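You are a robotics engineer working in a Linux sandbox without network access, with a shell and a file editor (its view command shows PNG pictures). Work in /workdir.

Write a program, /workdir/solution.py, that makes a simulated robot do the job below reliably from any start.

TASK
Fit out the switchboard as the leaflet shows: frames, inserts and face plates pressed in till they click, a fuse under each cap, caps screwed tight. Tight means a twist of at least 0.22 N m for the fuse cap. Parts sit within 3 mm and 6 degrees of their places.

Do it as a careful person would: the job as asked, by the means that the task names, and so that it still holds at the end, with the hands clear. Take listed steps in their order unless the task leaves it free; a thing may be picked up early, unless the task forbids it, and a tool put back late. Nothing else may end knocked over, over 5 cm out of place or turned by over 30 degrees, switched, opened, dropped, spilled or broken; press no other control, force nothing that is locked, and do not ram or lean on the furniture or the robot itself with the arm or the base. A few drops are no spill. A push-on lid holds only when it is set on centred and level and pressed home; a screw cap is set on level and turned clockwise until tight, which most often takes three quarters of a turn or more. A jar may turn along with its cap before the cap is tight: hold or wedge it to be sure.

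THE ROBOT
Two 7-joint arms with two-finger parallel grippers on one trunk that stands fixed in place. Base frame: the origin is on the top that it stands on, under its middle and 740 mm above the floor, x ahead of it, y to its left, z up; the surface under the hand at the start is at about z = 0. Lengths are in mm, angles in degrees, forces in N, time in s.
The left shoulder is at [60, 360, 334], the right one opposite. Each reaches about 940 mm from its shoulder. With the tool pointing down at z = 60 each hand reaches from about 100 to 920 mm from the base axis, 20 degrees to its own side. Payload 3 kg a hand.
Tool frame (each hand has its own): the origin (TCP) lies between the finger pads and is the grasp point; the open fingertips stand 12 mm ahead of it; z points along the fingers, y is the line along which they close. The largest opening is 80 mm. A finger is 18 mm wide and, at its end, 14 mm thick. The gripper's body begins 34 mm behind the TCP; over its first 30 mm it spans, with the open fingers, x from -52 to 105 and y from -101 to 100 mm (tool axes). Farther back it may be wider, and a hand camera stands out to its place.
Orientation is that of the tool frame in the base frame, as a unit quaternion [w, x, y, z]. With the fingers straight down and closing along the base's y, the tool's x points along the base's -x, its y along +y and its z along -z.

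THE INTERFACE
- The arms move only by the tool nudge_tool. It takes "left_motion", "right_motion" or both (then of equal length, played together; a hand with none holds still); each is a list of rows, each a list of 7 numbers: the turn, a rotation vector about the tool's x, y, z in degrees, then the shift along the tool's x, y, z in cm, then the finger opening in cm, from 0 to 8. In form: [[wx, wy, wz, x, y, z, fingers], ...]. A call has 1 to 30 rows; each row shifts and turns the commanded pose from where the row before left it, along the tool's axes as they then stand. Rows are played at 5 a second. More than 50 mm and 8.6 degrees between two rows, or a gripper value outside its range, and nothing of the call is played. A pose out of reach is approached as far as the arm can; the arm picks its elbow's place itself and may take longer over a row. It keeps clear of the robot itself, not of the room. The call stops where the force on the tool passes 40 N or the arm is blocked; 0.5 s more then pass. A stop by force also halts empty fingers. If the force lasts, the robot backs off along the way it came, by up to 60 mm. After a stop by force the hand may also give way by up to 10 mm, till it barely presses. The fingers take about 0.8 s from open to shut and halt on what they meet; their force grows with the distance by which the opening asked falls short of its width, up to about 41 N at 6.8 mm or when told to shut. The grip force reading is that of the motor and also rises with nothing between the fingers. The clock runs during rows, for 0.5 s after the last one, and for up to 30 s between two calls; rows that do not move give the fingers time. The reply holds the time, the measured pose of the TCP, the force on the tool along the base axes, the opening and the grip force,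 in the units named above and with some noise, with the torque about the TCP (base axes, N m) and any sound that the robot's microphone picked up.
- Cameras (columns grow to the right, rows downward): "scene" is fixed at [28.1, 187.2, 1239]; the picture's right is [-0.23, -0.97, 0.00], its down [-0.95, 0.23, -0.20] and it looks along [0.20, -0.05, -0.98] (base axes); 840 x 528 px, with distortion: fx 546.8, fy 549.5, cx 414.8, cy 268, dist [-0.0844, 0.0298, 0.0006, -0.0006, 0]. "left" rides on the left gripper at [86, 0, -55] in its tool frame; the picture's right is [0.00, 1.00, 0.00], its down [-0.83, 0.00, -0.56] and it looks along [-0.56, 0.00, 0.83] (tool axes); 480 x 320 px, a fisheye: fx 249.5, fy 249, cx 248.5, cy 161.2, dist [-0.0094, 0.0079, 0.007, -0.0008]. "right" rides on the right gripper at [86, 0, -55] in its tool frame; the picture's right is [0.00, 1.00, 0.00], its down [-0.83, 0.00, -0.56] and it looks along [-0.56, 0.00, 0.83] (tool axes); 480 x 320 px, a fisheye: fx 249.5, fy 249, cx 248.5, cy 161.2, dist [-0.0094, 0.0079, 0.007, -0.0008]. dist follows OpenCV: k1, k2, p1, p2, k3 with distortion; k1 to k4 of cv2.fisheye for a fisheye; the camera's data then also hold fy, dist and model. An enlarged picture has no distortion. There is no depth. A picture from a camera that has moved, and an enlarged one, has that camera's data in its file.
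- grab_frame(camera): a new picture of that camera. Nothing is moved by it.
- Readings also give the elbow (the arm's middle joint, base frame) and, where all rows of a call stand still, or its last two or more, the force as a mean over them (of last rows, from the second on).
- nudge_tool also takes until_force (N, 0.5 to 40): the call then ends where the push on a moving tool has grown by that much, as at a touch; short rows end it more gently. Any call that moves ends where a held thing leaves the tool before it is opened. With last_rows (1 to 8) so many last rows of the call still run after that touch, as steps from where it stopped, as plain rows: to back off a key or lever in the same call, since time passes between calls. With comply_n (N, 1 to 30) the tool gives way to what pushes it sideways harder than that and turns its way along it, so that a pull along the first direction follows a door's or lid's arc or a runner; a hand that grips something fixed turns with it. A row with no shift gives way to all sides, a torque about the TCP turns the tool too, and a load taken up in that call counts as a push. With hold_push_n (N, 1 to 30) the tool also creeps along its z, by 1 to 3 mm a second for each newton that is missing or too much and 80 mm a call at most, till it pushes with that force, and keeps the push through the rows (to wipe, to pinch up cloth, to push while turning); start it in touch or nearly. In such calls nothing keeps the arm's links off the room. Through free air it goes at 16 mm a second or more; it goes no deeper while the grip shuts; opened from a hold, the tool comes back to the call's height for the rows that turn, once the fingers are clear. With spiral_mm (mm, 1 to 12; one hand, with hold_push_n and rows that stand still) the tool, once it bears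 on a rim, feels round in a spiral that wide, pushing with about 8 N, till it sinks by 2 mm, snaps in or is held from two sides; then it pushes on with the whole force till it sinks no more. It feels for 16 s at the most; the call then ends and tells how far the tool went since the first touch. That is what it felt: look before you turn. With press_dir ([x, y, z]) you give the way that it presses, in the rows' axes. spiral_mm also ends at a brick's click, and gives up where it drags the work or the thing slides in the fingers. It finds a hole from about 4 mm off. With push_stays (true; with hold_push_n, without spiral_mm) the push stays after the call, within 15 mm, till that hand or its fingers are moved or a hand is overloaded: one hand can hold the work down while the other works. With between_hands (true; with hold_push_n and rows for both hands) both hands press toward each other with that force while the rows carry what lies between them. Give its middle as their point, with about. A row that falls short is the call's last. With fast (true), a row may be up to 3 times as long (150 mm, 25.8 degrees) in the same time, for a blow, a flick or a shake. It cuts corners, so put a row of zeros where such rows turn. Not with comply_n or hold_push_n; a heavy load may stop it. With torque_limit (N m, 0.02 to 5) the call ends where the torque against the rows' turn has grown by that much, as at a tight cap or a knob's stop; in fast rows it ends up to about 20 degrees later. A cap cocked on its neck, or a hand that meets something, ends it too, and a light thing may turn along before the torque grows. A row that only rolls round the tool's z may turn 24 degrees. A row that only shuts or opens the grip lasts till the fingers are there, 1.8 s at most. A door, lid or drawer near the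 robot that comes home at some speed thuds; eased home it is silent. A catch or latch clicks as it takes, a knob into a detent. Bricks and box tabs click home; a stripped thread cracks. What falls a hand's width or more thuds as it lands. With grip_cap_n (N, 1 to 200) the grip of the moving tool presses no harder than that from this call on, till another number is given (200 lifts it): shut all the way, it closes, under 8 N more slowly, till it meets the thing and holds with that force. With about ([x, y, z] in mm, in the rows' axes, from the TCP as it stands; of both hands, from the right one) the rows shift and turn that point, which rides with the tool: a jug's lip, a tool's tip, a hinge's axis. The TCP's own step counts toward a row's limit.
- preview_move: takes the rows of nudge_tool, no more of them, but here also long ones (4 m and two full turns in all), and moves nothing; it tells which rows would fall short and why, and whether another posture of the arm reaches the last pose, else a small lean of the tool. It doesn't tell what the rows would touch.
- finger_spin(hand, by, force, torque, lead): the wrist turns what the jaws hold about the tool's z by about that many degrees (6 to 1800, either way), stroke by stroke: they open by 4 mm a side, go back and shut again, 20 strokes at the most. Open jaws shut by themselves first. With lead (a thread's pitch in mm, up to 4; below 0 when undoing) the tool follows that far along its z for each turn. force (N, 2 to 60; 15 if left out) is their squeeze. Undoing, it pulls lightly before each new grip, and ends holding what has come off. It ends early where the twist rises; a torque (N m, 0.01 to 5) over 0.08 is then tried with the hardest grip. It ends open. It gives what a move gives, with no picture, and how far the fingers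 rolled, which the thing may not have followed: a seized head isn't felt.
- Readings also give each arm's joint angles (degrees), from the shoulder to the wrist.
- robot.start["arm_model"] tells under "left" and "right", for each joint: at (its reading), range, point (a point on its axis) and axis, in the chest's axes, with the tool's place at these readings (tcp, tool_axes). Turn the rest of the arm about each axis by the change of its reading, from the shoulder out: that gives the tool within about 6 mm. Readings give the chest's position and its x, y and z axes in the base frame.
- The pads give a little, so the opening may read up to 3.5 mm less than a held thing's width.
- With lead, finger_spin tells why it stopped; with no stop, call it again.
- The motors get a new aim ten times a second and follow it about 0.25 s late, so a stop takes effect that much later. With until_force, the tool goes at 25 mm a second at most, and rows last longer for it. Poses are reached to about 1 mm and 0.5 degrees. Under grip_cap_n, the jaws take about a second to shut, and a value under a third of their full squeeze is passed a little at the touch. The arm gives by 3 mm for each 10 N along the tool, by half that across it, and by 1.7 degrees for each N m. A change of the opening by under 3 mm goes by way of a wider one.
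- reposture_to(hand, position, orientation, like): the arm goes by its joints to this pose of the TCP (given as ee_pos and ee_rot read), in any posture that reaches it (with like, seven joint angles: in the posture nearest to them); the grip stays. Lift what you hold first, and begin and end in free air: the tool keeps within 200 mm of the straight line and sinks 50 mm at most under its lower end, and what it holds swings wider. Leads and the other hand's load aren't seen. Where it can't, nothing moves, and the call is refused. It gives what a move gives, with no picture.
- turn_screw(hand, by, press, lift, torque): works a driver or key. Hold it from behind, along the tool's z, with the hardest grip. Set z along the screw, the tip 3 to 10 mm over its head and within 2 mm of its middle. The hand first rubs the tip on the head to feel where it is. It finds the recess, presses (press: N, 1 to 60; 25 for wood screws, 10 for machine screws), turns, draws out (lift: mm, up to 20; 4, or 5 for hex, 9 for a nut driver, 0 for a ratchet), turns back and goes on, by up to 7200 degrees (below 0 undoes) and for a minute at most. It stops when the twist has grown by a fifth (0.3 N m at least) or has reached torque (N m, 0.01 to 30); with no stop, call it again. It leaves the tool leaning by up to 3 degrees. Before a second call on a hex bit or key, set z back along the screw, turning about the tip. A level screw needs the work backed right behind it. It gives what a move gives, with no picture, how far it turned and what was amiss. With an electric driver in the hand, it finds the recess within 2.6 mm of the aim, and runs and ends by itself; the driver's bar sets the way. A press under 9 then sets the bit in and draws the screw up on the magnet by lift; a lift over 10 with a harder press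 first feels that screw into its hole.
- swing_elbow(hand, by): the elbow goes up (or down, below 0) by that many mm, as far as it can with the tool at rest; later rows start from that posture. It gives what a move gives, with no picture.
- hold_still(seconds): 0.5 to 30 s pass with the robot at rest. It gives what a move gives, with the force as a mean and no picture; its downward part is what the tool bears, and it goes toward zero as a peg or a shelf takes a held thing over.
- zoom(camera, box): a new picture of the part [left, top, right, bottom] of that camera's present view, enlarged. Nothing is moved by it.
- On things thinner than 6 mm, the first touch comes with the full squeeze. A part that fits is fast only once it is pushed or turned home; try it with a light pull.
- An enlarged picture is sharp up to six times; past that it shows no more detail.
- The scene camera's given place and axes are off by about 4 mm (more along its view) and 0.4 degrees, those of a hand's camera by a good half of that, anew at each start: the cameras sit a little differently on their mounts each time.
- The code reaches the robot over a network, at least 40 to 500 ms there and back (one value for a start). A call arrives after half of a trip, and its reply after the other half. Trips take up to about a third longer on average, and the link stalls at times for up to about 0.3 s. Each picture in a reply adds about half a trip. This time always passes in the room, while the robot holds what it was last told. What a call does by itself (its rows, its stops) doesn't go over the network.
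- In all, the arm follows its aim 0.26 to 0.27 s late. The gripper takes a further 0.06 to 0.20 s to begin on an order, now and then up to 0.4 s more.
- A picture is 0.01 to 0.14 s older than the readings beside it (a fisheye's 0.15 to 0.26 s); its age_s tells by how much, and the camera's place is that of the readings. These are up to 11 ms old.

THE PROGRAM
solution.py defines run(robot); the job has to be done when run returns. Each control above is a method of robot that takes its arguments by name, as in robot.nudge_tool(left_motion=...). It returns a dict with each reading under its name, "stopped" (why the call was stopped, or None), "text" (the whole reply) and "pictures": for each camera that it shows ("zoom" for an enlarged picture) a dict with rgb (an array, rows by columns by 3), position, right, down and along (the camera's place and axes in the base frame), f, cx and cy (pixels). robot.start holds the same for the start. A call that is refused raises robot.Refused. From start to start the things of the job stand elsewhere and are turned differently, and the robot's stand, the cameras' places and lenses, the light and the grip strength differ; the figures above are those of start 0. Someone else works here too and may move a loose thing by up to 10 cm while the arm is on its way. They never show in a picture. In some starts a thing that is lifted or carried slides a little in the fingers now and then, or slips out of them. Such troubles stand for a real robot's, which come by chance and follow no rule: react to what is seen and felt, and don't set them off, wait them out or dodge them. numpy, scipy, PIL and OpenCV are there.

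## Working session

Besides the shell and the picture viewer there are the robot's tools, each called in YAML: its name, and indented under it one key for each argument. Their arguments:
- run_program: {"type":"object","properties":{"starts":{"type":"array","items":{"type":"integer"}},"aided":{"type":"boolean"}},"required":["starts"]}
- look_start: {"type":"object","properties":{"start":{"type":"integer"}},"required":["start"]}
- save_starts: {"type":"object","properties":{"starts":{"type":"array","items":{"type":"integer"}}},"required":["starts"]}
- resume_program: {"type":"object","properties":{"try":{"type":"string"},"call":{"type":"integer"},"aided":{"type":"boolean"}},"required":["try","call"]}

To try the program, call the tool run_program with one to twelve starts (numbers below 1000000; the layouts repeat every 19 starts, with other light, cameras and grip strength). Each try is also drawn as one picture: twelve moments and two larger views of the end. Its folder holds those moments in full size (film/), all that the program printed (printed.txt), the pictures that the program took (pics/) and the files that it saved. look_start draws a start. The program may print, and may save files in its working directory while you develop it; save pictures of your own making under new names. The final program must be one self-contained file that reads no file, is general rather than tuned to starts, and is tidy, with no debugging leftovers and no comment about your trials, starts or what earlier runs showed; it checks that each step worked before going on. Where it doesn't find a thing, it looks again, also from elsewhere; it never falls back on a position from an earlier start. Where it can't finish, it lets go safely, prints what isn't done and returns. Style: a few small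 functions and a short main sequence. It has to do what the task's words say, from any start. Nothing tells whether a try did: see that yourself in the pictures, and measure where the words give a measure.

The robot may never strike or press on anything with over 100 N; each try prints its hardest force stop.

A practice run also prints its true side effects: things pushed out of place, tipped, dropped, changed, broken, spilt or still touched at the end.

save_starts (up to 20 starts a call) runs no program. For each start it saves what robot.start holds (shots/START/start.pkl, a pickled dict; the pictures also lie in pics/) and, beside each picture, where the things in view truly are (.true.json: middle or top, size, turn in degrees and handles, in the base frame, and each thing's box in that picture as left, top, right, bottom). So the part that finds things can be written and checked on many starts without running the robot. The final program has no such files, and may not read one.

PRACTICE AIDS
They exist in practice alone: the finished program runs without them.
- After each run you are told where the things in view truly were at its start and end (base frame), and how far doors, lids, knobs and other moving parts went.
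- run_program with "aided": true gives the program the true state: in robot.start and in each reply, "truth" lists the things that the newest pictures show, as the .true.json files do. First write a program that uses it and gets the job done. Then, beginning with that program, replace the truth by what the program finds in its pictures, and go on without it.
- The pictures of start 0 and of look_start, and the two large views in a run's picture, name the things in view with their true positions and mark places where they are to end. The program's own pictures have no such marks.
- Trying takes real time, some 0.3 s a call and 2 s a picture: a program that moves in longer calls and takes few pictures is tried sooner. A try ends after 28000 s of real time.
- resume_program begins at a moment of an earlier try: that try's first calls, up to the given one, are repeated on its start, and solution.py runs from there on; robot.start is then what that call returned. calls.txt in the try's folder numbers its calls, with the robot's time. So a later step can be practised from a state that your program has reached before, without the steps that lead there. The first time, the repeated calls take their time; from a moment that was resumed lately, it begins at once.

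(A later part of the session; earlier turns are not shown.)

```bash
cd /workdir; cat dev/src/c_*.py dev/src/d_*.py
```

```text
# ---------------------------------------------------------------- the arms' kinematics

LOW = np.array([-164, -99, -164, 6, -164, -33, -209.])
HIGH = np.array([164, 99, 164, 172.5, 164, 179, 119.])
EASY = np.array([15, 0, 0, 130, 0, 55, -45.])
PARKED = np.array([0, -20, 0, 100, 0, 85, 0.])
LINKS = [(0, 334, 0), (0, 0, -90), (0, 316, 90), (82.5, 0, 90), (-82.5, 384, -90), (0, 0, 90), (88, 0, 90)]
MIRROR = {'right': np.eye(4), 'left': np.diag([1., -1, 1, 1])}
FOOT = np.array([60, -360, 0.])
TIP = 12.3
DOWN = move(rx=180)
CAMERA = move(86, 0, -55, ry=-34.2) @ move(rz=90)
# Balls that wrap the links: link, centre in its frame, radius. The first seven are shoulder and upper arm.
BALLS = np.array([
    (0, 0, 0, -130, 62), (0, 0, 0, -65, 68), (0, 0, 70, 0, 64), (0, 0, -70, 0, 64),
    (1, 0, -70, 0, 66), (1, 0, -135, 0, 62), (1, 0, -200, 0, 62),
    (2, 0, 0, -70, 62), (3, 0, 0, 55, 60), (3, 0, 0, -55, 60), (3, -75, 55, 0, 62), (3, -82, 115, 0, 62),
    (4, 0, 0, -210, 62), (4, 0, 50, -150, 50), (4, 0, -50, -150, 50), (4, 0, 75, -80, 42), (4, 0, -75, -80, 42),
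    (4, 0, 70, 0, 58), (4, 0, -70, 0, 58), (5, 0, 0, 0, 60), (5, 88, 35, 0, 54), (5, 88, -10, 0, 54),
    (6, 0, 0, 70, 52), (6, 0, 60, 75, 32), (6, 0, -60, 75, 32)])


def forward(side, q):
    """The tool's pose and the centres of the links' balls, for one or many sets of joint readings."""
    angles = np.radians(q * [1, 1, 1, -1, 1, -1, 1] + [0, 0, 0, 0, 0, 180, 0])
    pose, frames = move(*FOOT), []
    for (a, d, twist), angle in zip(LINKS, np.degrees(np.moveaxis(angles, -1, 0))):
        pose = pose @ move(a, rx=twist) @ move(z=d, rz=angle)
        frames.append(MIRROR[side] @ pose)
    frames = np.stack(frames, -3)
    balls = apply(frames[..., BALLS[:, 0], :, :], BALLS[:, None, 1:4])[..., 0, :]
    return frames[..., 6, :, :] @ move(z=207, rz=180) @ MIRROR[side], balls


def postures(side, tool):
    """All joint readings that give this tool pose, with the last joint in steps of 1.5 degrees."""
    tool = MIRROR[side] @ tool @ MIRROR[side]
    q7, bend, flip = (g.ravel() for g in np.meshgrid(np.radians(np.arange(LOW[6], HIGH[6], 1.5)), [1, -1], [1, -1]))
    mix = lambda a, u, b, v: a[:, None] * u + b[:, None] * v
    turn = lambda u, v, axis: np.arctan2(dot(np.cross(u, v), axis), dot(u, v))
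    z7, x6 = tool[:3, 2], mix(-np.cos(q7), tool[:3, 0], np.sin(q7), tool[:3, 1])
    wrist = tool[:3, 3] - 207 * z7 - 88 * x6 - FOOT - [0, 0, 334]
    upper, fore = np.hypot(316, 82.5), np.hypot(384, 82.5)
    with np.errstate(invalid='ignore'):
        q4 = (np.arctan2(82.5, 316) + np.arctan2(82.5, 384)
              + np.arccos((dot(wrist, wrist) - upper ** 2 - fore ** 2) / (2 * upper * fore)))
        along, a, b = 384 + 316 * np.cos(q4) + 82.5 * np.sin(q4), dot(wrist, x6), wrist @ z7
        q6 = np.arctan2(a, b) + bend * np.arccos(along / np.hypot(a, b))
    z5 = mix(np.sin(q6), x6, np.cos(q6), z7)
    x4 = unit(along[:, None] * z5 - wrist)
    z3, x3 = mix(-np.sin(q4), x4, np.cos(q4), z5), mix(np.cos(q4), x4, np.sin(q4), z5)
    q1, q2 = np.arctan2(flip * z3[:, 1], flip * z3[:, 0]), flip * np.arccos(z3[:, 2].clip(-1, 1))
    q3 = turn(np.stack([np.cos(q1) * np.cos(q2), np.sin(q1) * np.cos(q2), -np.sin(q2)], 1), x3, z3)
    q5 = turn(x4, mix(-np.cos(q6), x6, np.sin(q6), z7), z5)
    q = np.degrees(np.stack([q1, q2, q3, q4, q5, (q6 + np.pi / 2) % (2 * np.pi) - np.pi / 2, q7], 1))
    return q[((q > LOW + 2) & (q < HIGH - 2)).all(1)]


def strain(q):
    """How awkward a posture is: far from an easy one, or near the joints' limits."""
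    room = np.minimum(q - LOW, HIGH - q)
    return (((q - EASY) * [.4, .3, .8, .3, 1, .3, .25]) ** 2 + 12 * (18 - room).clip(0) ** 2).sum(-1) / 1000


def nearest(side, tool, like):
    """The posture for this tool pose that is nearest to a given one, or None if all are far from it."""
    q = postures(side, tool)
    change = np.linalg.norm(q - like, axis=1)
    return q[change.argmin()] if len(q) and change.min() < 60 else None


@lru_cache(None)
def hand(opening):
    """The gripper's shape in the tool frame; the finger tips come first."""
    tips = [Prism(18, 14, -9, TIP, y=s * (opening / 2 + 7)) for s in (1, -1)]
    roots = [Prism(21, 26, -34, -9, y=s * (opening / 2 + 13)) for s in (1, -1)]
    return (*tips, *roots, Prism(58, 208, -107, -33, 16), Prism(30, 56, -87, -45, x=-45),
            Prism(54, 46, -95, -40, x=54), Prism(28, 46, -95, -47, x=94))


# ---------------------------------------------------------------- finding things by their footprints

class Picture:
    """An enlarged (distortion-free) picture. fix is the camera's offset from where it is said to be."""

    def __init__(self, data, fix, fingers, wood=None):
        self.said = move(*data['position'])
        self.said[:3, :3] = Rotation.from_matrix(np.stack([data['right'], data['down'], data['along']], 1)).as_matrix()
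        self.fix, self.fingers = fix, fingers
        self.focal, self.centre = data['f'], np.array([data['cx'], data['cy']]) - .5
        rgb = cv2.GaussianBlur(data['rgb'].astype(np.float32), (0, 0), .8)
        self.shade, self.blurs = np.sqrt(rgb) * 16, {}
        r, g, b = np.moveaxis(np.log(rgb + 8), -1, 0)
        tint = np.stack([r - g, g - b], -1)
        if wood is None:
            middle = self.plan(tint, np.arange(200, 600, 4.), np.arange(-400, 400, 4.), 0)
            wood = np.median(middle[(middle > [.03, .2]).all(-1)], 0)
        alike = np.linalg.norm(tint - wood, axis=-1) < .07
        self.wood = np.median(tint[alike], 0) if alike.mean() > .1 else wood
        red, yellow = unit(self.wood)
        strength, hue = (tint - self.wood) @ [red, yellow], (tint - self.wood) @ [yellow, -red]
        odd = np.hypot(hue / np.where(hue > 0, .1, .22), strength / np.where(strength < 0, .16, .3))
        light, weight = (r + g + b) / 3, (odd < .7) + np.float32(1e-4)
        bright = (light - cv2.blur(light * weight, (161, 161)) / cv2.blur(weight, (161, 161))).clip(0)
        odd = np.hypot(odd / (cv2.dilate(odd, np.ones((7, 7))) / 2.5).clip(1), bright / .42)
        self.colour = np.stack([strength, hue, light], -1).astype(np.float32)
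        self.table = (2.5 - 2 * odd).clip(0, 1).astype(np.float32)
        self.red = ((hue - .03) / .04).clip(0, 1).astype(np.float32)
        self.blue = ((-.5 - strength) * 8 + .5).clip(0, 1).astype(np.float32)

    def slopes(self, sigma):
        """The products of the picture's slopes (xx, xy, yy) at this blur."""
        if sigma not in self.blurs:
            gx, gy = np.gradient(cv2.GaussianBlur(self.shade, (0, 0), sigma) * (sigma + 1), axis=(1, 0))
            self.blurs[sigma] = np.stack([dot(gx, gx), dot(gx, gy), dot(gy, gy)], -1)
        return self.blurs[sigma]

    @property
    def pose(self):
        return self.said @ self.fix

    def project(self, points):
        ray = apply(inv(self.pose), points)
        return ray[..., :2] / ray[..., 2:].clip(1) * self.focal + self.centre

    def holds(self, points):
        pixels = self.project(points)
        return ((pixels > 6) & (pixels < np.array(self.shade.shape[1::-1]) - 7)).all(-1)

    def shows(self, points):
        """Whether points are in the picture and not behind the fingers."""
        return self.holds(points) & (self.at(self.cover([self.fingers]), points) < .5)

    @staticmethod
    def sample(image, pixels):
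        pixels = pixels.astype(np.float32)
        return cv2.remap(image, pixels[..., 0], pixels[..., 1], cv2.INTER_LINEAR)

    def at(self, image, points):
        pixels = self.project(points).reshape(len(points), -1, 2)
        return self.sample(image, pixels).reshape(points.shape[:-1] + image.shape[2:])

    def cover(self, things):
        """An image that is 1 where these things are."""
        image = np.zeros_like(self.table)
        for thing in things:
            for p in solids(thing.shape):
                corners = apply(thing.pose, bounds((p,)))
                if apply(inv(self.pose), corners)[:, 2].min() > 5:
                    cv2.fillConvexPoly(image, cv2.convexHull(self.project(corners).astype(np.int32)), 1)
        return cv2.dilate(image, np.ones((9, 9)))

    def plan(self, image, x, y, z):
        """An image of this picture laid out on the level z, with x down its rows and y along them."""
        return self.at(image, np.stack(np.broadcast_arrays(x[:, None], y, z), -1))


@lru_cache(None)
def stencil(footprint, step, yaw, rim):
    """Weights that give the mean of a plan round a footprint less its mean on it."""
    half = int((np.linalg.norm(bounds(footprint)[:, :2], axis=1).max() + rim + 2 * step) / step)
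    ticks = np.arange(-half, half + 1) * step
    points = np.stack(np.broadcast_arrays(ticks[:, None], ticks, 0.), -1)
    tall, points = [p._replace(bottom=-999, top=999) for p in footprint], apply(move(rz=-yaw), points)
    inside, away = (-depth(tall, points) / step + .2).clip(0, 1), depth(tall[:1], points) - 1.5
    around = (away / step + .5).clip(0, 1) * ((rim - away) / step + .5).clip(0, 1)
    return (around / around.sum() - inside / inside.sum()).astype(np.float32)


def match_footprint(footprint, bare, x, y, yaws, least=.5, rim=5):
    """Poses where a footprint is covered and bare table lies round it, as (score, pose), best first."""
    best, turn = np.zeros_like(bare), np.zeros_like(bare)
    for yaw in yaws:
        score = cv2.filter2D(bare, -1, stencil(footprint, round(x[1] - x[0]), yaw, rim))
        turn[score > best] = yaw
        best = np.maximum(best, score)
    peaks = np.argwhere((best == cv2.dilate(best, np.ones((11, 11)))) & (best > least))
    return sorted(((best[i, j], move(x[i], y[j], rz=turn[i, j])) for i, j in peaks), key=lambda m: -m[0])


# ---------------------------------------------------------------- measuring things by their edges

@lru_cache(None)
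def rims(shape):
    """Points on a shape's level edges, their directions, and a point of free air beside each."""
    found = []
    for p in shape:
        step = np.clip(min(p.length, p.width) / 14, 1.5, 4)
        for z, inward in ((p.top, -.5), (p.bottom, .5))[:1 if p.hole else 2]:
            points, normals = outline(p, z, step)
            free = lambda out, up: depth(shape, points + out * normals + [0, 0, up]) > 0
            flush = free(.5, -inward) & ~free(-.5, -inward) & (not p.painted)
            real = free(.5, inward) & ~free(-.5, inward) & ~flush
            found.append(np.stack([points, np.cross(normals, [0, 0, 1]), points + .3 * normals + [0, 0, .3]])[:, real])
    return np.concatenate(found, 1)


def flanks(shape, eye):
    """The same for the upright edges that bound each prism as it is seen from the eye."""
    found = []
    for p in (p for p in solids(shape) if not p.painted):
        points, normals = outline(p, 0, .3)
        ray, middle = unit(points[:, :2] - eye[:2]), [p.x, p.y] - eye[:2]
        bearing = ray[:, 0] * middle[1] - ray[:, 1] * middle[0]
        if depth([p._replace(bottom=-999, top=999)], eye) > 0:
            for k, z in product((bearing.argmin(), bearing.argmax()), np.arange(p.bottom + 2, p.top - 1, 2)):
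                found.append([points[k] + [0, 0, z], [0, 0, 1], points[k] + .3 * normals[k] + [0, 0, z]])
    return np.reshape(found, (-1, 3, 3)).swapaxes(0, 1)


class Sight:
    """The edges of a thing that a picture can show, with other things in the way."""

    def __init__(self, picture, thing, others=()):
        eye = picture.pose[:3, 3]
        points, ways, air = np.concatenate([rims(thing.shape), flanks(thing.shape, unmove(inv(thing.pose) @ picture.pose)[:3])], 1)
        pixels, shown = picture.project(apply(thing.pose, points)), picture.holds(apply(thing.pose, points))
        air = apply(thing.pose, air[shown])[:, None]
        rays = air + unit(eye - air) * np.geomspace(1, 130, 50)[:, None]
        shown[shown] = np.min([t.distance(rays, 3.).min(1) for t in (thing, picture.fingers, *others)], 0) > .05
        self.picture, self.points = picture, points[shown]
        self.along = unit(picture.project(apply(thing.pose, points + .1 * ways)) - pixels)[shown]
        self.across = self.along[:, ::-1] * [1, -1]
        self.scale = picture.focal / np.median(apply(inv(picture.pose) @ thing.pose, self.points)[:, 2]) if shown.any() else 1.

    def pixels(self, poses):
        return self.picture.project(apply(poses, self.points))

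    def support(self, poses, blur):
        """How much of the edges the picture bears out (0 to 1), with the thing at each of these poses."""
        some = slice(None, None, len(self.points) // 160 + 1)
        slopes = self.picture.slopes(max(round(blur * self.scale * 2) / 2, .5))
        xx, xy, yy = np.moveaxis(self.picture.at(slopes, apply(poses, self.points[some])), -1, 0)
        nx, ny = self.across[some].T.astype(np.float32)
        across = np.sqrt((xx * nx * nx + 2 * xy * nx * ny + yy * ny * ny).clip(0))
        return (across / (np.sqrt(xx + yy) + 6) * across / np.sqrt(xx + yy + 1e-6)).mean(-1)

    def match(self, pose, reach):
        """For each edge point the nearest clear edge within reach, in pixels, and its weight."""
        pixels, span = self.pixels(pose), max(2., reach * self.scale)
        ticks = np.arange(-np.ceil(span) - 1, np.ceil(span) + 1.1, .5)
        lines = pixels[:, None] + ticks[:, None] * self.across[:, None]
        profile = sum(self.picture.sample(self.picture.shade, lines + k * self.along[:, None]) for k in (-2, 0, 2)) / 3
        slope, ticks = np.linalg.norm(profile[:, 2:] - profile[:, :-2], axis=2), ticks[2:-2]
        before, here, after = slope[:, :-2], slope[:, 1:-1], slope[:, 2:]
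        merit = np.sqrt(here) * (here >= np.maximum(before, after)) * np.exp(-(ticks / span) ** 2)
        best = np.arange(len(pixels)), merit.argmax(1)
        a, b, c = before[best], here[best], after[best]
        offset = ticks[best[1]] + .25 * ((a - c) / np.minimum(a - 2 * b + c, -1e-6)).clip(-1, 1)
        return pixels + offset[:, None] * self.across, (merit[best] > 0) * np.minimum(1, b / 10)


def search(sight, pose, pivot, span, step):
    """The best pose on a grid that reaches span (shifts, then turns, about the pivot's axes) to both sides."""
    local = inv(pivot) @ pose
    size = np.linalg.norm(apply(local, sight.points), axis=1).max()
    steps = [step] * 3 + [np.degrees(step / size)] * 3
    axes = [np.linspace(-s, s, 2 * int(np.ceil(s / d)) + 1) if s >= 1 else [0] for s, d in zip(span, steps)]
    poses = pivot @ move(*np.array(list(product(*axes))).T) @ local
    return poses[sight.support(poses, step / 2).argmax()]


def settle(sights, poses, pivot, spread):
    """The move of things as a group, expected within spread about the pivot, that lays their edges on the picture's."""
    x, motion = np.zeros(6), lambda x: pivot @ move(*x) @ inv(pivot)
    for reach in (1.5, 1., .6, .6):
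        matches = [sight.match(motion(x) @ pose, reach) for sight, pose in zip(sights, poses)]

        def misses(x):
            return np.concatenate([dot(s.pixels(motion(x) @ pose) - pixels, s.across) / s.scale * weight / (reach / 3)
                                   for s, pose, (pixels, weight) in zip(sights, poses, matches)])

        for _ in range(3):
            miss = misses(x)
            slopes = np.array([(misses(x + d) - miss) / 1e-3 for d in np.eye(6) * 1e-3])
            trust, pull = .2 / (1 + miss ** 2), 1 / np.square(spread).clip(1e-4)
            x = x - np.linalg.solve(slopes * trust @ slopes.T + np.diag(pull), slopes @ (trust * miss) + pull * x)
    return motion(x)


def measure(picture, thing, others, pivot, span):
    """Where a thing is, within span of where it was thought to be, and how well the picture bears that out."""
    pose, span = thing.pose, np.array(span)
    for step, limit in ((np.clip(span[0] / 4, .8, 2), span), (.8, np.minimum(span, 2.4))):
        sight = Sight(picture, Thing(thing.shape, pose), others)
        if len(sight.points) < 12:
            return thing.pose, 0.
        pose = search(sight, pose, pivot, limit, step)
    pose = settle([sight], [pose], pivot, np.minimum(span, 2)) @ pose
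    return pose, sight.support(pose[None], .3)[0]
```

```bash
cd /workdir; cat dev/src/e_*.py dev/src/f_*.py
```

```text
# ---------------------------------------------------------------- keeping track of the room

def overlap(a, b):
    """Whether two things stand over the same bit of table."""
    sunk = lambda a, b: Thing(solids(b.shape), b.pose).distance(a.points * [1, 1, 0] + [0, 0, 5]).min()
    return np.linalg.norm(a.middle - b.middle) < 140 and min(sunk(a, b), sunk(b, a)) < -2


def colour_of(picture, part):
    face = bounds(part.shape)[-1] * {'frame': (.85, .5, .8), 'plate': (.8, .5, 1)}.get(part.kind, (.5, .7, 1))
    on_top = lambda xs, ys: picture.at(picture.colour, apply(part.pose, np.array(list(product(xs, ys, face[2:])))))
    strength, hue, light = np.median(on_top(face[0] * np.array([1, -1]), face[1] * np.array([1, .8, -.8, -1])), 0)
    if part.kind == 'fuse':
        light = picture.at(picture.colour, apply(part.pose, np.outer((10, 26, 36), (0, 0, 1))))[:, 2].max()
    holes = on_top([0], np.r_[-12:-6, 7:13])[:, 2].mean()
    groove = on_top([0], (-5, -4, 4, 5))[:, 2].mean() - on_top([0], np.arange(-1.6, 1.7, .2))[:, 2].min()
    around = np.vstack([ring(*part.middle[:2], np.hypot(*face[:2]) + away) for away in (25, 35, 45)])
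    around = around[picture.at(picture.table, around) > .8]
    wood = np.median(picture.at(picture.colour, around)[:, 2]) if len(around) > 5 else -np.inf
    close = np.linalg.norm(picture.pose[:3, 3] - part.middle) < picture.focal / 2.5
    return Colour(strength, hue, light - wood, light - holes, groove if close else None)


def spot(picture, x, y, reach):
    """All that has the footprint of a part within reach of a point of the table."""
    for rest in RESTS:
        face = rest.footprint[0]
        bare = 1 - picture.red if rest.kind == 'stand' else np.maximum(picture.table, picture.blue)
        step = int(np.clip(min(face.length, face.width) / 8, 2, 4))
        ticks = np.arange(-reach - face.length, reach + face.length, step)
        plan = np.maximum(*(picture.plan(bare, x + ticks, y + ticks, z) for z in (face.bottom, face.top)))
        yaws = (0,) if face.length == 2 * face.radius else range(0, 180, 10 if face.length > 60 else 15)
        for score, pose in match_footprint(rest.footprint, plan, x + ticks, y + ticks, yaws):
            if abs(pose[:2, 3] - [x, y]).max() < reach:
                yield Part(SHAPES[rest.kind], pose @ rest.pose, rest.kind, score)


def slack(part, shift, turn):
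    """The pivot and the span for measuring a part that rests on the table."""
    return move(*part.middle), (shift, shift, 0, 0, 0, 0 if part.round and part.upright else turn)


def confirm(picture, part, screens):
    """Check a footprint against the picture's edges and take its colour; False if it is hidden or no part."""
    rays = np.linspace(part.corners, picture.pose[:3, 3], 150)
    if (not picture.holds(part.corners).all() or picture.fingers.distance(rays).min() < 0
            or any(screen.distance(rays.mean(1)).min() < 2 for screen in screens)):
        return False
    sight = Sight(picture, part)
    part.pose = search(sight, part.pose, *slack(part, 4, 9), 1.)
    part.score *= sight.support(part.pose[None], .5)[0]
    part.colour = colour_of(picture, part)
    return part.score > .35 and (part.kind != 'fuse' or part.colour.light > -.3)


class Room:
    """All that stands on and round the table. Hands travel above the level floor.

    trail lists the places where parts were last had or seen, mishaps the tool poses of grasps that failed.
    stray is a part that may lie any way up, views show the board without it, clicked tells whether it was heard to click.
    """

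    def __init__(self):
        self.fixed = [Thing(MAST), *(Thing(ARM_FOOT, MIRROR[side] @ move(*FOOT)) for side in MIRROR)]
        self.loose, self.fitted, self.board, self.table, self.floor = [], [], None, None, LEAFLET[-1].top
        self.trail, self.mishaps, self.stray, self.views, self.clicked = [], [], None, [], False

    def __iter__(self):
        return iter(self.fixed + self.fitted + self.loose)

    def find_table(self, pictures):
        """Find the table's corners; walls may stand behind its far edge and beside its left one."""
        x, y = np.arange(-100, 1100, 5.), np.arange(-1200, 1200, 5.)
        top = np.max([p.plan(p.table, x, y, 0) for p in pictures], 0) > .5
        rows, columns = np.nonzero(cv2.morphologyEx(top.astype(np.uint8), cv2.MORPH_OPEN, np.ones((11, 11))))
        if len(rows) < top.size / 8:
            raise Trouble('the table is not to be seen')
        self.table = np.array([[x[0], y[columns.min()]], [x[rows.max()], y[columns.max()]]])
        far, left = self.table[1] + 20
        self.fixed += [Thing(WALL, move(far)), Thing(WALL, move(0, left, rz=90))]

    def find_furniture(self, pictures):
        """Find the board and the leaflet; False if the pictures do not show both."""
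        x, y = (np.arange(low, high, 4.) for low, high in self.table.T)
        blue = np.max([p.plan(p.blue, x, y, 12) for p in pictures], 0)
        bare = np.max([p.plan(p.table, x, y, 3) for p in pictures], 0)
        base = (BOARD[0], *(p._replace(hole=True) for p in solids(BOARD) if p.bottom == 12))
        boards = match_footprint(base, 1 - blue, x, y, range(0, 360, 3), .3, 12)
        leaflets = match_footprint(LEAFLET[:1], bare, x, y, range(-44, 45, 2), .3, 20)
        if boards and leaflets:
            board = Thing(BOARD, boards[0][1])
            picture = max(pictures, key=lambda p: len(Sight(p, board).points))
            board.pose = measure(picture, board, (), board.pose, (12, 16, 0, 0, 0, 2))[0]
            self.board, self.floor = board, SHAPES['cap'][-1].top
            self.fixed += [board, Thing(tuple(p._replace(length=p.length + 12, width=p.width + 12) for p in LEAFLET), leaflets[0][1])]
        return self.board is not None

    def has_place_for(self, part):
        foot = part.middle * [1, 1, 0]
        return (((foot[:2] > self.table[0]) & (foot[:2] < self.table[1])).all()
                and min(thing.distance(foot) for thing in self.fixed) > 2)

    def update(self, picture, x, y, reach):
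        """Note the loose parts that a picture shows round a point, forget those that are gone, and return the former."""
        self.loose = [p for p in self.loose if picture.at(picture.table, p.points).mean() < .9 or p.kind == 'stand']
        seen = []
        for part in filter(self.has_place_for, spot(picture, x, y, reach)):
            if confirm(picture, part, [p for p in seen if part.kind == 'fuse' != p.kind and p.score > .45]):
                seen.append(part)
        rank = lambda part: part.score + bounds(part.shape)[-1, 1] / 100 + .1 * (not part.upright)
        for part in sorted(seen, key=rank, reverse=True):
            rivals = [p for p in self.loose if overlap(p, part)]
            for twin in (p for p in rivals if p.kind == part.kind and np.linalg.norm(p.middle - part.middle) < 8):
                twin.colour = part.colour = twin.colour.merge(part.colour)
                part.failures = twin.failures
            if all(rank(part) > rank(p) - .2 * (p.kind == part.kind and p not in seen) for p in rivals):
                self.loose = [p for p in self.loose if p not in rivals] + [part]
        return [part for part in seen if part in self.loose]

    def gap(self, thing):
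        """Least distance between a thing and all in the room."""
        points = thing.points
        parts = [part for part in self.fitted + self.loose if cdist(part.pose[None, :3, 3], points).min() < 100]
        return min(points[:, 2].min() + 1, *(other.distance(points, 20.).min() for other in self.fixed + parts),
                   *(thing.distance(part.points, 20.).min() for part in parts))


# ---------------------------------------------------------------- finding a part that lies any way up

def climb(merit, poses, shape, steps, tries):
    """Better each of some poses of a shape by random moves of these sizes; returns them and their merits."""
    middle, each = move(*bounds(shape).mean(0)), np.arange(len(poses))
    scale = np.repeat([1, 80 / np.linalg.norm(np.ptp(bounds(shape), axis=0))], 3)
    for step in steps:
        moves = random.normal(0, step * scale, (tries, len(poses), 6)) * (np.arange(tries) > 0)[:, None, None]
        trials = poses @ middle @ move(*moves.reshape(-1, 6).T).reshape(tries, -1, 4, 4) @ inv(middle)
        merits = merit(trials.reshape(-1, 4, 4)).reshape(tries, -1)
        poses = trials[merits.argmax(0), each]
    return poses, merits.max(0)


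def evidence(room, picture, earlier, points):
    """A picture's vote for (1) or against (-1) something new at each point, and its weight; given an earlier one or none."""
    bareness = lambda picture: picture.at(np.maximum(picture.table, picture.blue), points)
    new, weight, bare = 1, 1 - picture.at(picture.cover(room), points), bareness(picture)
    if earlier and (shown := earlier.shows(points) & picture.shows(points)).any():
        low, high = (earlier.at(f(earlier.shade, np.ones((3, 3))), points) for f in (cv2.erode, cv2.dilate))
        now = picture.at(picture.shade, points)
        now *= np.median((low + high)[shown] / (2 * now[shown] + 1e-3), 0)
        change = (np.linalg.norm(now - now.clip(low, high), axis=-1) / 12 - .6).clip(-.4, 1)
        new, weight, bare = np.where(shown, [change, np.ones_like(weight), bare * bareness(earlier)], np.broadcast_arrays(new, weight, bare))
    return np.array([new * weight * (1 - bare) - bare, np.maximum(weight, bare)]) * picture.shows(points)


def rough_poses(room, shape, pairs, x, y, reach):
    """Poses, the best first, in which a shape rests on the room and just fills the space where something new shows."""
    corner, step = np.array([x - reach, y - reach, -6]), 3. if reach > 90 else 2.
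    grid = corner + np.moveaxis(np.mgrid[:2 * reach:step, :2 * reach:step, :120:step], 0, -1)
    lookup = lambda volume, points, order=1: map_coordinates(volume, np.moveaxis(points - corner, -1, 0) / step, order=order, mode='nearest')
    clear = np.min([grid[..., 2], *(thing.distance(grid, 6.) for thing in room)], 0)
    votes = 0
    for picture, earlier in pairs:
        way = unit(picture.pose[:3, 3] - grid)
        unhidden = np.all([lookup(clear, grid + k * way, 0) > -1 for k in np.geomspace(1, 60, 14)], 0)
        votes = votes + gaussian_filter(evidence(room, picture, earlier, grid) * unhidden, (0, .5, .5, .5))
    new = (votes[0] / (votes[1] + 1)).clip(0)
    odds = (new - .25).clip(0) ** 2 * ((grid[..., :2] > room.table[0] + 30) & (grid[..., :2] < room.table[1] - 30)).all(-1)
    if odds.sum() < .1:
        return []
    box = bounds(shape)[[0, -1]]
    points = random.uniform(box[0] - 9, box[1] + 9, (9000, 3))
    body = np.vstack([points[depth(shape, points) < 0][:60], random.permutation(cloud(shape))[:60]])
    shell = points[abs(depth(solids(shape), points) - 7) < 2][:50]

    def merit(poses):
        points = apply(poses, body)
        vote, weight = (lookup(volume, points).mean(1) for volume in votes)
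        gap = lookup(clear, points).min(1)
        return (vote / (weight + 1) - lookup(new, apply(poses, shell)).mean(1)
                - np.maximum(-gap, gap - 3).clip(0) / 20 - abs(points[..., 2].mean(1)) / 600)

    size = np.ptp(box, axis=0).max()
    lean = random.choice([0, 0, 90 if size < 60 else 0, 180], 400)
    starts = grid.reshape(-1, 3)[random.choice(odds.size, 400, p=odds.ravel() / odds.sum())]
    poses = move(*starts.T, rz=random.uniform(0, 360, 400)) @ move(rx=lean) @ move(rz=random.choice([0, 90], 400))
    poses, merits = climb(merit, poses @ move(*-box.mean(0)), shape, np.geomspace(size / 6, .6, 40), 6)
    return [poses[k] for k in np.argsort(-merits) if merits[k] > .12]


def fit_edges(room, shape, pose, pictures):
    """The pose near a given one that best lays a shape's edges on those of several pictures, and their support."""
    for blur in (1.2, .5):
        sights = [Sight(picture, Thing(shape, pose), [room.board, *room.fitted]) for picture in pictures]
        sights = [sight for sight in sights if len(sight.points) > 10]
        if len(sights) < 2:
            return pose, 0.
        merit = lambda poses: np.mean([sight.support(poses, blur) for sight in sights], 0)
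        (pose,), (support,) = climb(merit, pose[None], shape, blur * np.geomspace(1.5, .4, 6), 80)
    return pose, support


def locate(room, shape, pairs, x, y, reach):
    """The pose of a shape within reach of a point, from pairs of a picture and an earlier one or none; or None."""
    middle, pictures, found = move(*bounds(shape).mean(0)), [picture for picture, _ in pairs], [(None, .52)]
    rolls = middle @ move(rx=[0, 0, 90, 180, 270, 0, 0, 0], ry=[0, 0, 0, 0, 0, 90, 180, 270]) @ inv(middle)
    alike = lambda a, b: abs(depth(shape, apply(inv(a) @ b, cloud(shape)))).max() < 3 and a[:3, 2] @ b[:3, 2] > 0
    best = lambda fits: max(fits, key=lambda fit: fit[1])
    for _ in range(3):
        poses = []
        for pose in rough_poses(room, shape, pairs, x, y, reach) if best(found)[1] < .67 else ():
            if len(poses) < 12 and not any(alike(other, pose) for other in poses):
                poses.append(pose)
        if not poses:
            break
        pose, _ = best(fit_edges(room, shape, pose, pictures) for pose in poses)
        found += [fit_edges(room, shape, pose @ roll, pictures) for roll in rolls]
    return best(found)[0]

# ---------------------------------------------------------------- moving an arm

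TRAVEL_GAP = 14
CAP_TORQUE = .3


class Arm:
    """One arm with its gripper and camera. While it works, the other one is parked."""

    def __init__(self, robot, side, room):
        self.robot, self.side, self.room, self.other = robot, side, room, None
        self.opening, self.load, self.camera_fix, self.wood = 80., None, move(), None
        self.way, self.dead_ends = [], [np.full(7, np.inf)]
        self.read(robot.start)
        self.aim = self.tool

    def read(self, reply):
        w, x, y, z = reply[self.side + '_ee_rot']
        self.tool = move(*reply[self.side + '_ee_pos'], *Rotation.from_quat([x, y, z, w]).as_rotvec(degrees=True))
        self.joints = np.array(reply[self.side + '_joint angles'])
        self.width, self.force = reply[self.side + '_grip_width'], reply[self.side + '_contact_force']
        self.room.clicked |= any('heard' in line and 'snap' in line for line in reply['text'].splitlines())
        return reply

    @property
    def parked(self):
        return abs(self.joints - PARKED).max() < 15

    def neighbour(self):
        """The other arm's hand and balls, as they will stand when this arm moves."""
        tool, balls = forward(self.other.side, PARKED if self.parked else self.other.joints)
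        return Thing(hand(80), tool), balls

    def hand_gap(self, tools):
        """Least distance of the hand and its load from all else, at each of these tool poses."""
        points = cloud(hand(round(self.width)))
        points = apply(tools, points if self.load is None else np.vstack([points, self.load.points]))
        other_hand, other_balls = self.neighbour()
        gaps = [thing.distance(points) for thing in (*self.room, other_hand)]
        gaps.append((cdist(points.reshape(-1, 3), other_balls) - BALLS[:, 4] - 3).min(1).reshape(gaps[0].shape))
        return np.min([*gaps, 10 + (points[..., 2] - self.room.floor) / 3], (0, -1))

    def link_gap(self, q):
        """Least distance of the links from the room, the other arm and their own hand, for each posture."""
        tools, balls = forward(self.side, q)
        other_hand, other_balls = self.neighbour()
        radii, apart = BALLS[:, 4], lambda a, b: np.linalg.norm(a[..., None, :] - b[..., None, :, :], axis=-1)
        gaps = [thing.distance(balls, 100.) for thing in (*self.room.fixed, other_hand)]
        room = np.min([*gaps, balls[..., 2] - 36, (apart(balls, other_balls) - radii - 3).min(-1)], 0) - radii
        wrist = apart(balls[:, 13:], balls[:, :7]) - radii[13:, None] - radii[:7]
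        gripper = depth(hand(80), apply(inv(tools), balls[:, :13])) - radii[:13]
        column = apply(MIRROR[self.other.side], FOOT + np.outer((60, 120, 180), (0, 0, 1)))
        aloof = depth(hand(80)[4:], apply(inv(tools), column)) - 100
        return np.min([room[:, 4:].min(1), wrist.min((1, 2)), gripper.min(1), aloof.min(1)], 0)

    def reach(self, first, *later):
        """The easiest clear posture for a tool pose from which the later ones are reached too, as (cost, posture)."""
        q = postures(self.side, first)
        q = q[cdist(q, self.dead_ends).min(1) > 30]
        if len(q) and (first[0, 3] > 55 or abs(first[1, 3]) > abs(FOOT[1])):
            gap = self.link_gap(q)
            cost = strain(q) + (30 - gap).clip(0) * .3 + np.linalg.norm(q - self.joints, axis=1) / (50 if self.load else 150)
            for k in [k for k in np.argsort(cost) if gap[k] > 4][:24:4]:
                chain = [nearest(self.side, tool, q[k]) for tool in later]
                if all(c is not None and self.link_gap(c[None])[0] > 4 for c in chain):
                    return cost[k] + sum(strain(c) - strain(q[k]) for c in chain) / 2 + 2 * self.parked, q[k]
        return np.inf, None

    def travel_gap(self, q):
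        return np.minimum(self.link_gap(q), self.hand_gap(forward(self.side, q)[0]))

    def waypoints(self, goal, count):
        """Postures to go by: near the straight line to the goal, its ends swung round, the last way, and some at random."""
        line = np.linspace(self.joints, goal, 5)
        tools = forward(self.side, line)[0]
        tools[:, :3, 3] = np.linspace(*tools[[0, -1], :3, 3], 5)
        near = [nearest(self.side, move(x, 0, z) @ tool, q)
                for tool, q in zip(tools, line) for x, z in product((0, -70, -150, 70), (0, 50, 120, 200))]
        astray = line[random.choice([0, 0, 1, 2, 3, 4, 4], count)] + random.normal(0, random.uniform(3, 35, (count, 1)), (count, 7))
        swung = [np.r_[q1, q[1:]] for q in line[[0, -1]] for q1 in (*line[:, 0], 0, q[0] - 25, q[0] + 25)]
        return [*(q for q in near if q is not None), *self.way, PARKED, *np.clip([*swung, *astray], LOW + 6, HIGH - 6)]

    def route(self, goal, count):
        """Postures that lead to the goal by straight, clear moves of the joints, low if there is a load; or None."""
        nodes = np.array([self.joints, goal, *self.waypoints(goal, count)])
        need = self.travel_gap(nodes)
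        keep = (need > TRAVEL_GAP) | (np.arange(len(nodes)) < 2)
        nodes, need = nodes[keep], need[keep].clip(None, TRAVEL_GAP + 3) - 3
        height = forward(self.side, nodes)[0][:, 2, 3] * (self.load is not None)
        apart, tested = cdist(nodes, nodes), set()
        cost = apart + 30 + abs(height[:, None] - height) / 2
        for _ in range(150 + 2 * count):
            length, before = shortest_path(cost, indices=1, return_predecessors=True)
            if np.isinf(length[0]):
                return None
            path = [0]
            while path[-1] != 1:
                path.append(before[path[-1]])
            legs = [leg for leg in zip(path, path[1:]) if leg not in tested]
            if not legs:
                return list(nodes[path])
            a, b = max(legs, key=lambda leg: leg[1] == 1)
            tested.add((a, b))
            if (hit := self.first_hit(nodes[[a, b]], need[[a, b]])) is not None:
                away = cdist(nodes, [hit])
                cost *= 1 + .5 * np.exp((apart - away - away.T) / 5)
                cost[a, b] = cost[b, a] = 0

    def first_hit(self, ends, gaps):
        """A posture between two ends that is less clear than the gaps asked for there, or None."""
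        steps = int(np.ptp(ends, axis=0).max() / 2.5) + 4
        line, least = np.linspace(*ends, steps), np.linspace(*gaps, steps)
        for k in range(4):
            spare = self.travel_gap(line[k::4]) - least[k::4]
            if spare.min() < 0:
                return line[k::4][spare.argmin()]

    def travel(self, goal):
        """Go to a posture by a clear way."""
        if self.parked:
            self.other.park()
        way = self.route(goal, 30) or self.route(goal, 150)
        if way is None:
            self.dead_ends.append(goal)
            raise Trouble(f'no clear way for the {self.side} arm')
        self.way = way
        for a, b in zip(way, way[1:]):
            self.swing(a, b)

    def swing(self, a, b):
        """Move the joints straight from one posture to another, in halves if the leg is long or refused."""
        span = abs(b - a).max()
        if span < 15:
            self.go(forward(self.side, b)[0], b)
        elif span > 80 or not self.reposture(forward(self.side, b)[0], b):
            self.swing(a, (a + b) / 2)
            self.swing((a + b) / 2, b)

    def park(self):
        if not self.parked:
            self.travel(PARKED)

    def reposture(self, tool, like):
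        """Go to a tool pose by the joints; False if the robot refuses."""
        x, y, z, w = Rotation.from_matrix(tool[:3, :3]).as_quat().tolist()
        try:
            stopped = self.read(self.robot.reposture_to(
                hand=self.side, position=tool[:3, 3].tolist(), orientation=[w, x, y, z], like=like.tolist()))['stopped']
        except self.robot.Refused:
            return False
        self.aim = self.tool if stopped else tool
        self.check_load(stopped)
        if stopped:
            raise Trouble(f'the {self.side} arm was stopped: {stopped}')
        return True

    def go(self, tool, like=None):
        """Go to a tool pose nearby: by the joints, which is more exact, or else by rows."""
        if not self.reposture(tool, self.joints if like is None else like):
            if self.glide(tool, 8.) or np.linalg.norm(unmove(inv(self.tool) @ tool)) > 4:
                raise Trouble(f'the {self.side} arm fell short of a pose')

    def check_load(self, stopped):
        if self.load and (self.width < 6 or 'left the tool' in (stopped or '')):
            self.room.stray = self.let_go()
            raise Trouble(f'the {self.room.stray.name} slipped out of the fingers')

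    def let_go(self):
        part, self.load = self.load, None
        part.pose = self.tool @ part.pose
        self.room.trail.append(part.middle[:2])
        self.grip(self.width + 8)
        return part

    def follow(self, tools, **options):
        """Move through these tool poses, a row for each; True if the move was cut short."""
        tools = np.array([self.aim, *tools])
        rows = [[*row[3:], *row[:3] / 10, self.opening / 10] for row in map(unmove, inv(tools[:-1]) @ tools[1:])]
        reply = self.read(self.robot.nudge_tool(**{self.side + '_motion': np.array(rows).tolist()}, **options))
        self.aim = self.tool if reply['stopped'] or 'hold_push_n' in options else tools[-1]
        self.check_load(reply['stopped'])
        return bool(reply['stopped'])

    def glide(self, tool, step=20., **options):
        """Move straight to a tool pose by rows of at most step mm; True if the move was cut short."""
        change = unmove(inv(self.aim) @ tool)
        count = int(np.clip(np.ceil(max(np.linalg.norm(change[:3]) / step, np.linalg.norm(change[3:]) / 5)), 1, 30))
        return self.follow(self.aim @ move(*np.linspace(change / count, change, count).T), **options)

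    def rise(self, height):
        self.glide(move(z=height) @ self.aim)

    def lower(self, level, force, step=1.):
        """Move down until the TCP is at this level or the hand meets this force; how far above the level it ends."""
        self.glide(move(z=level - self.aim[2, 3]) @ self.aim, step, until_force=force)
        return self.tool[2, 3] - level

    def feel(self, force):
        """Feel round for the way in."""
        self.follow([self.aim] * 5, hold_push_n=force, spiral_mm=3)

    def press(self, force):
        self.follow([self.aim] * 12, hold_push_n=force, comply_n=2)

    def spin(self, by):
        """Turn a cap on its thread; True if it got tight."""
        reply = self.read(self.robot.finger_spin(hand=self.side, by=by, force=20, torque=CAP_TORQUE, lead=np.sign(by) * 2.))
        self.opening, self.aim = self.width, self.tool
        return 'rose to the torque' in (reply['stopped'] or '')

    def grip(self, opening):
        opening = float(np.clip(opening, 0, 80))
        if opening != self.opening:
            self.opening = opening
            self.follow([self.aim])

    def look(self, points):
        """An enlarged picture of the part of the hand camera's view that holds these points."""
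        ray = apply(inv(self.tool @ CAMERA), points)
        pixels = 249 * np.arccos(unit(ray)[:, 2:]) * unit(ray[:, :2]) + [248, 161]
        box = np.r_[(pixels.min(0) - 6).clip(0, [440, 280]), (pixels.max(0) + 6).clip(40, [480, 320])]
        data = self.robot.zoom(camera=self.side, box=box.astype(int).tolist())['pictures']['zoom']
        return Picture(data, self.camera_fix, Thing(hand(round(self.width))[:4], self.tool), self.wood)
```

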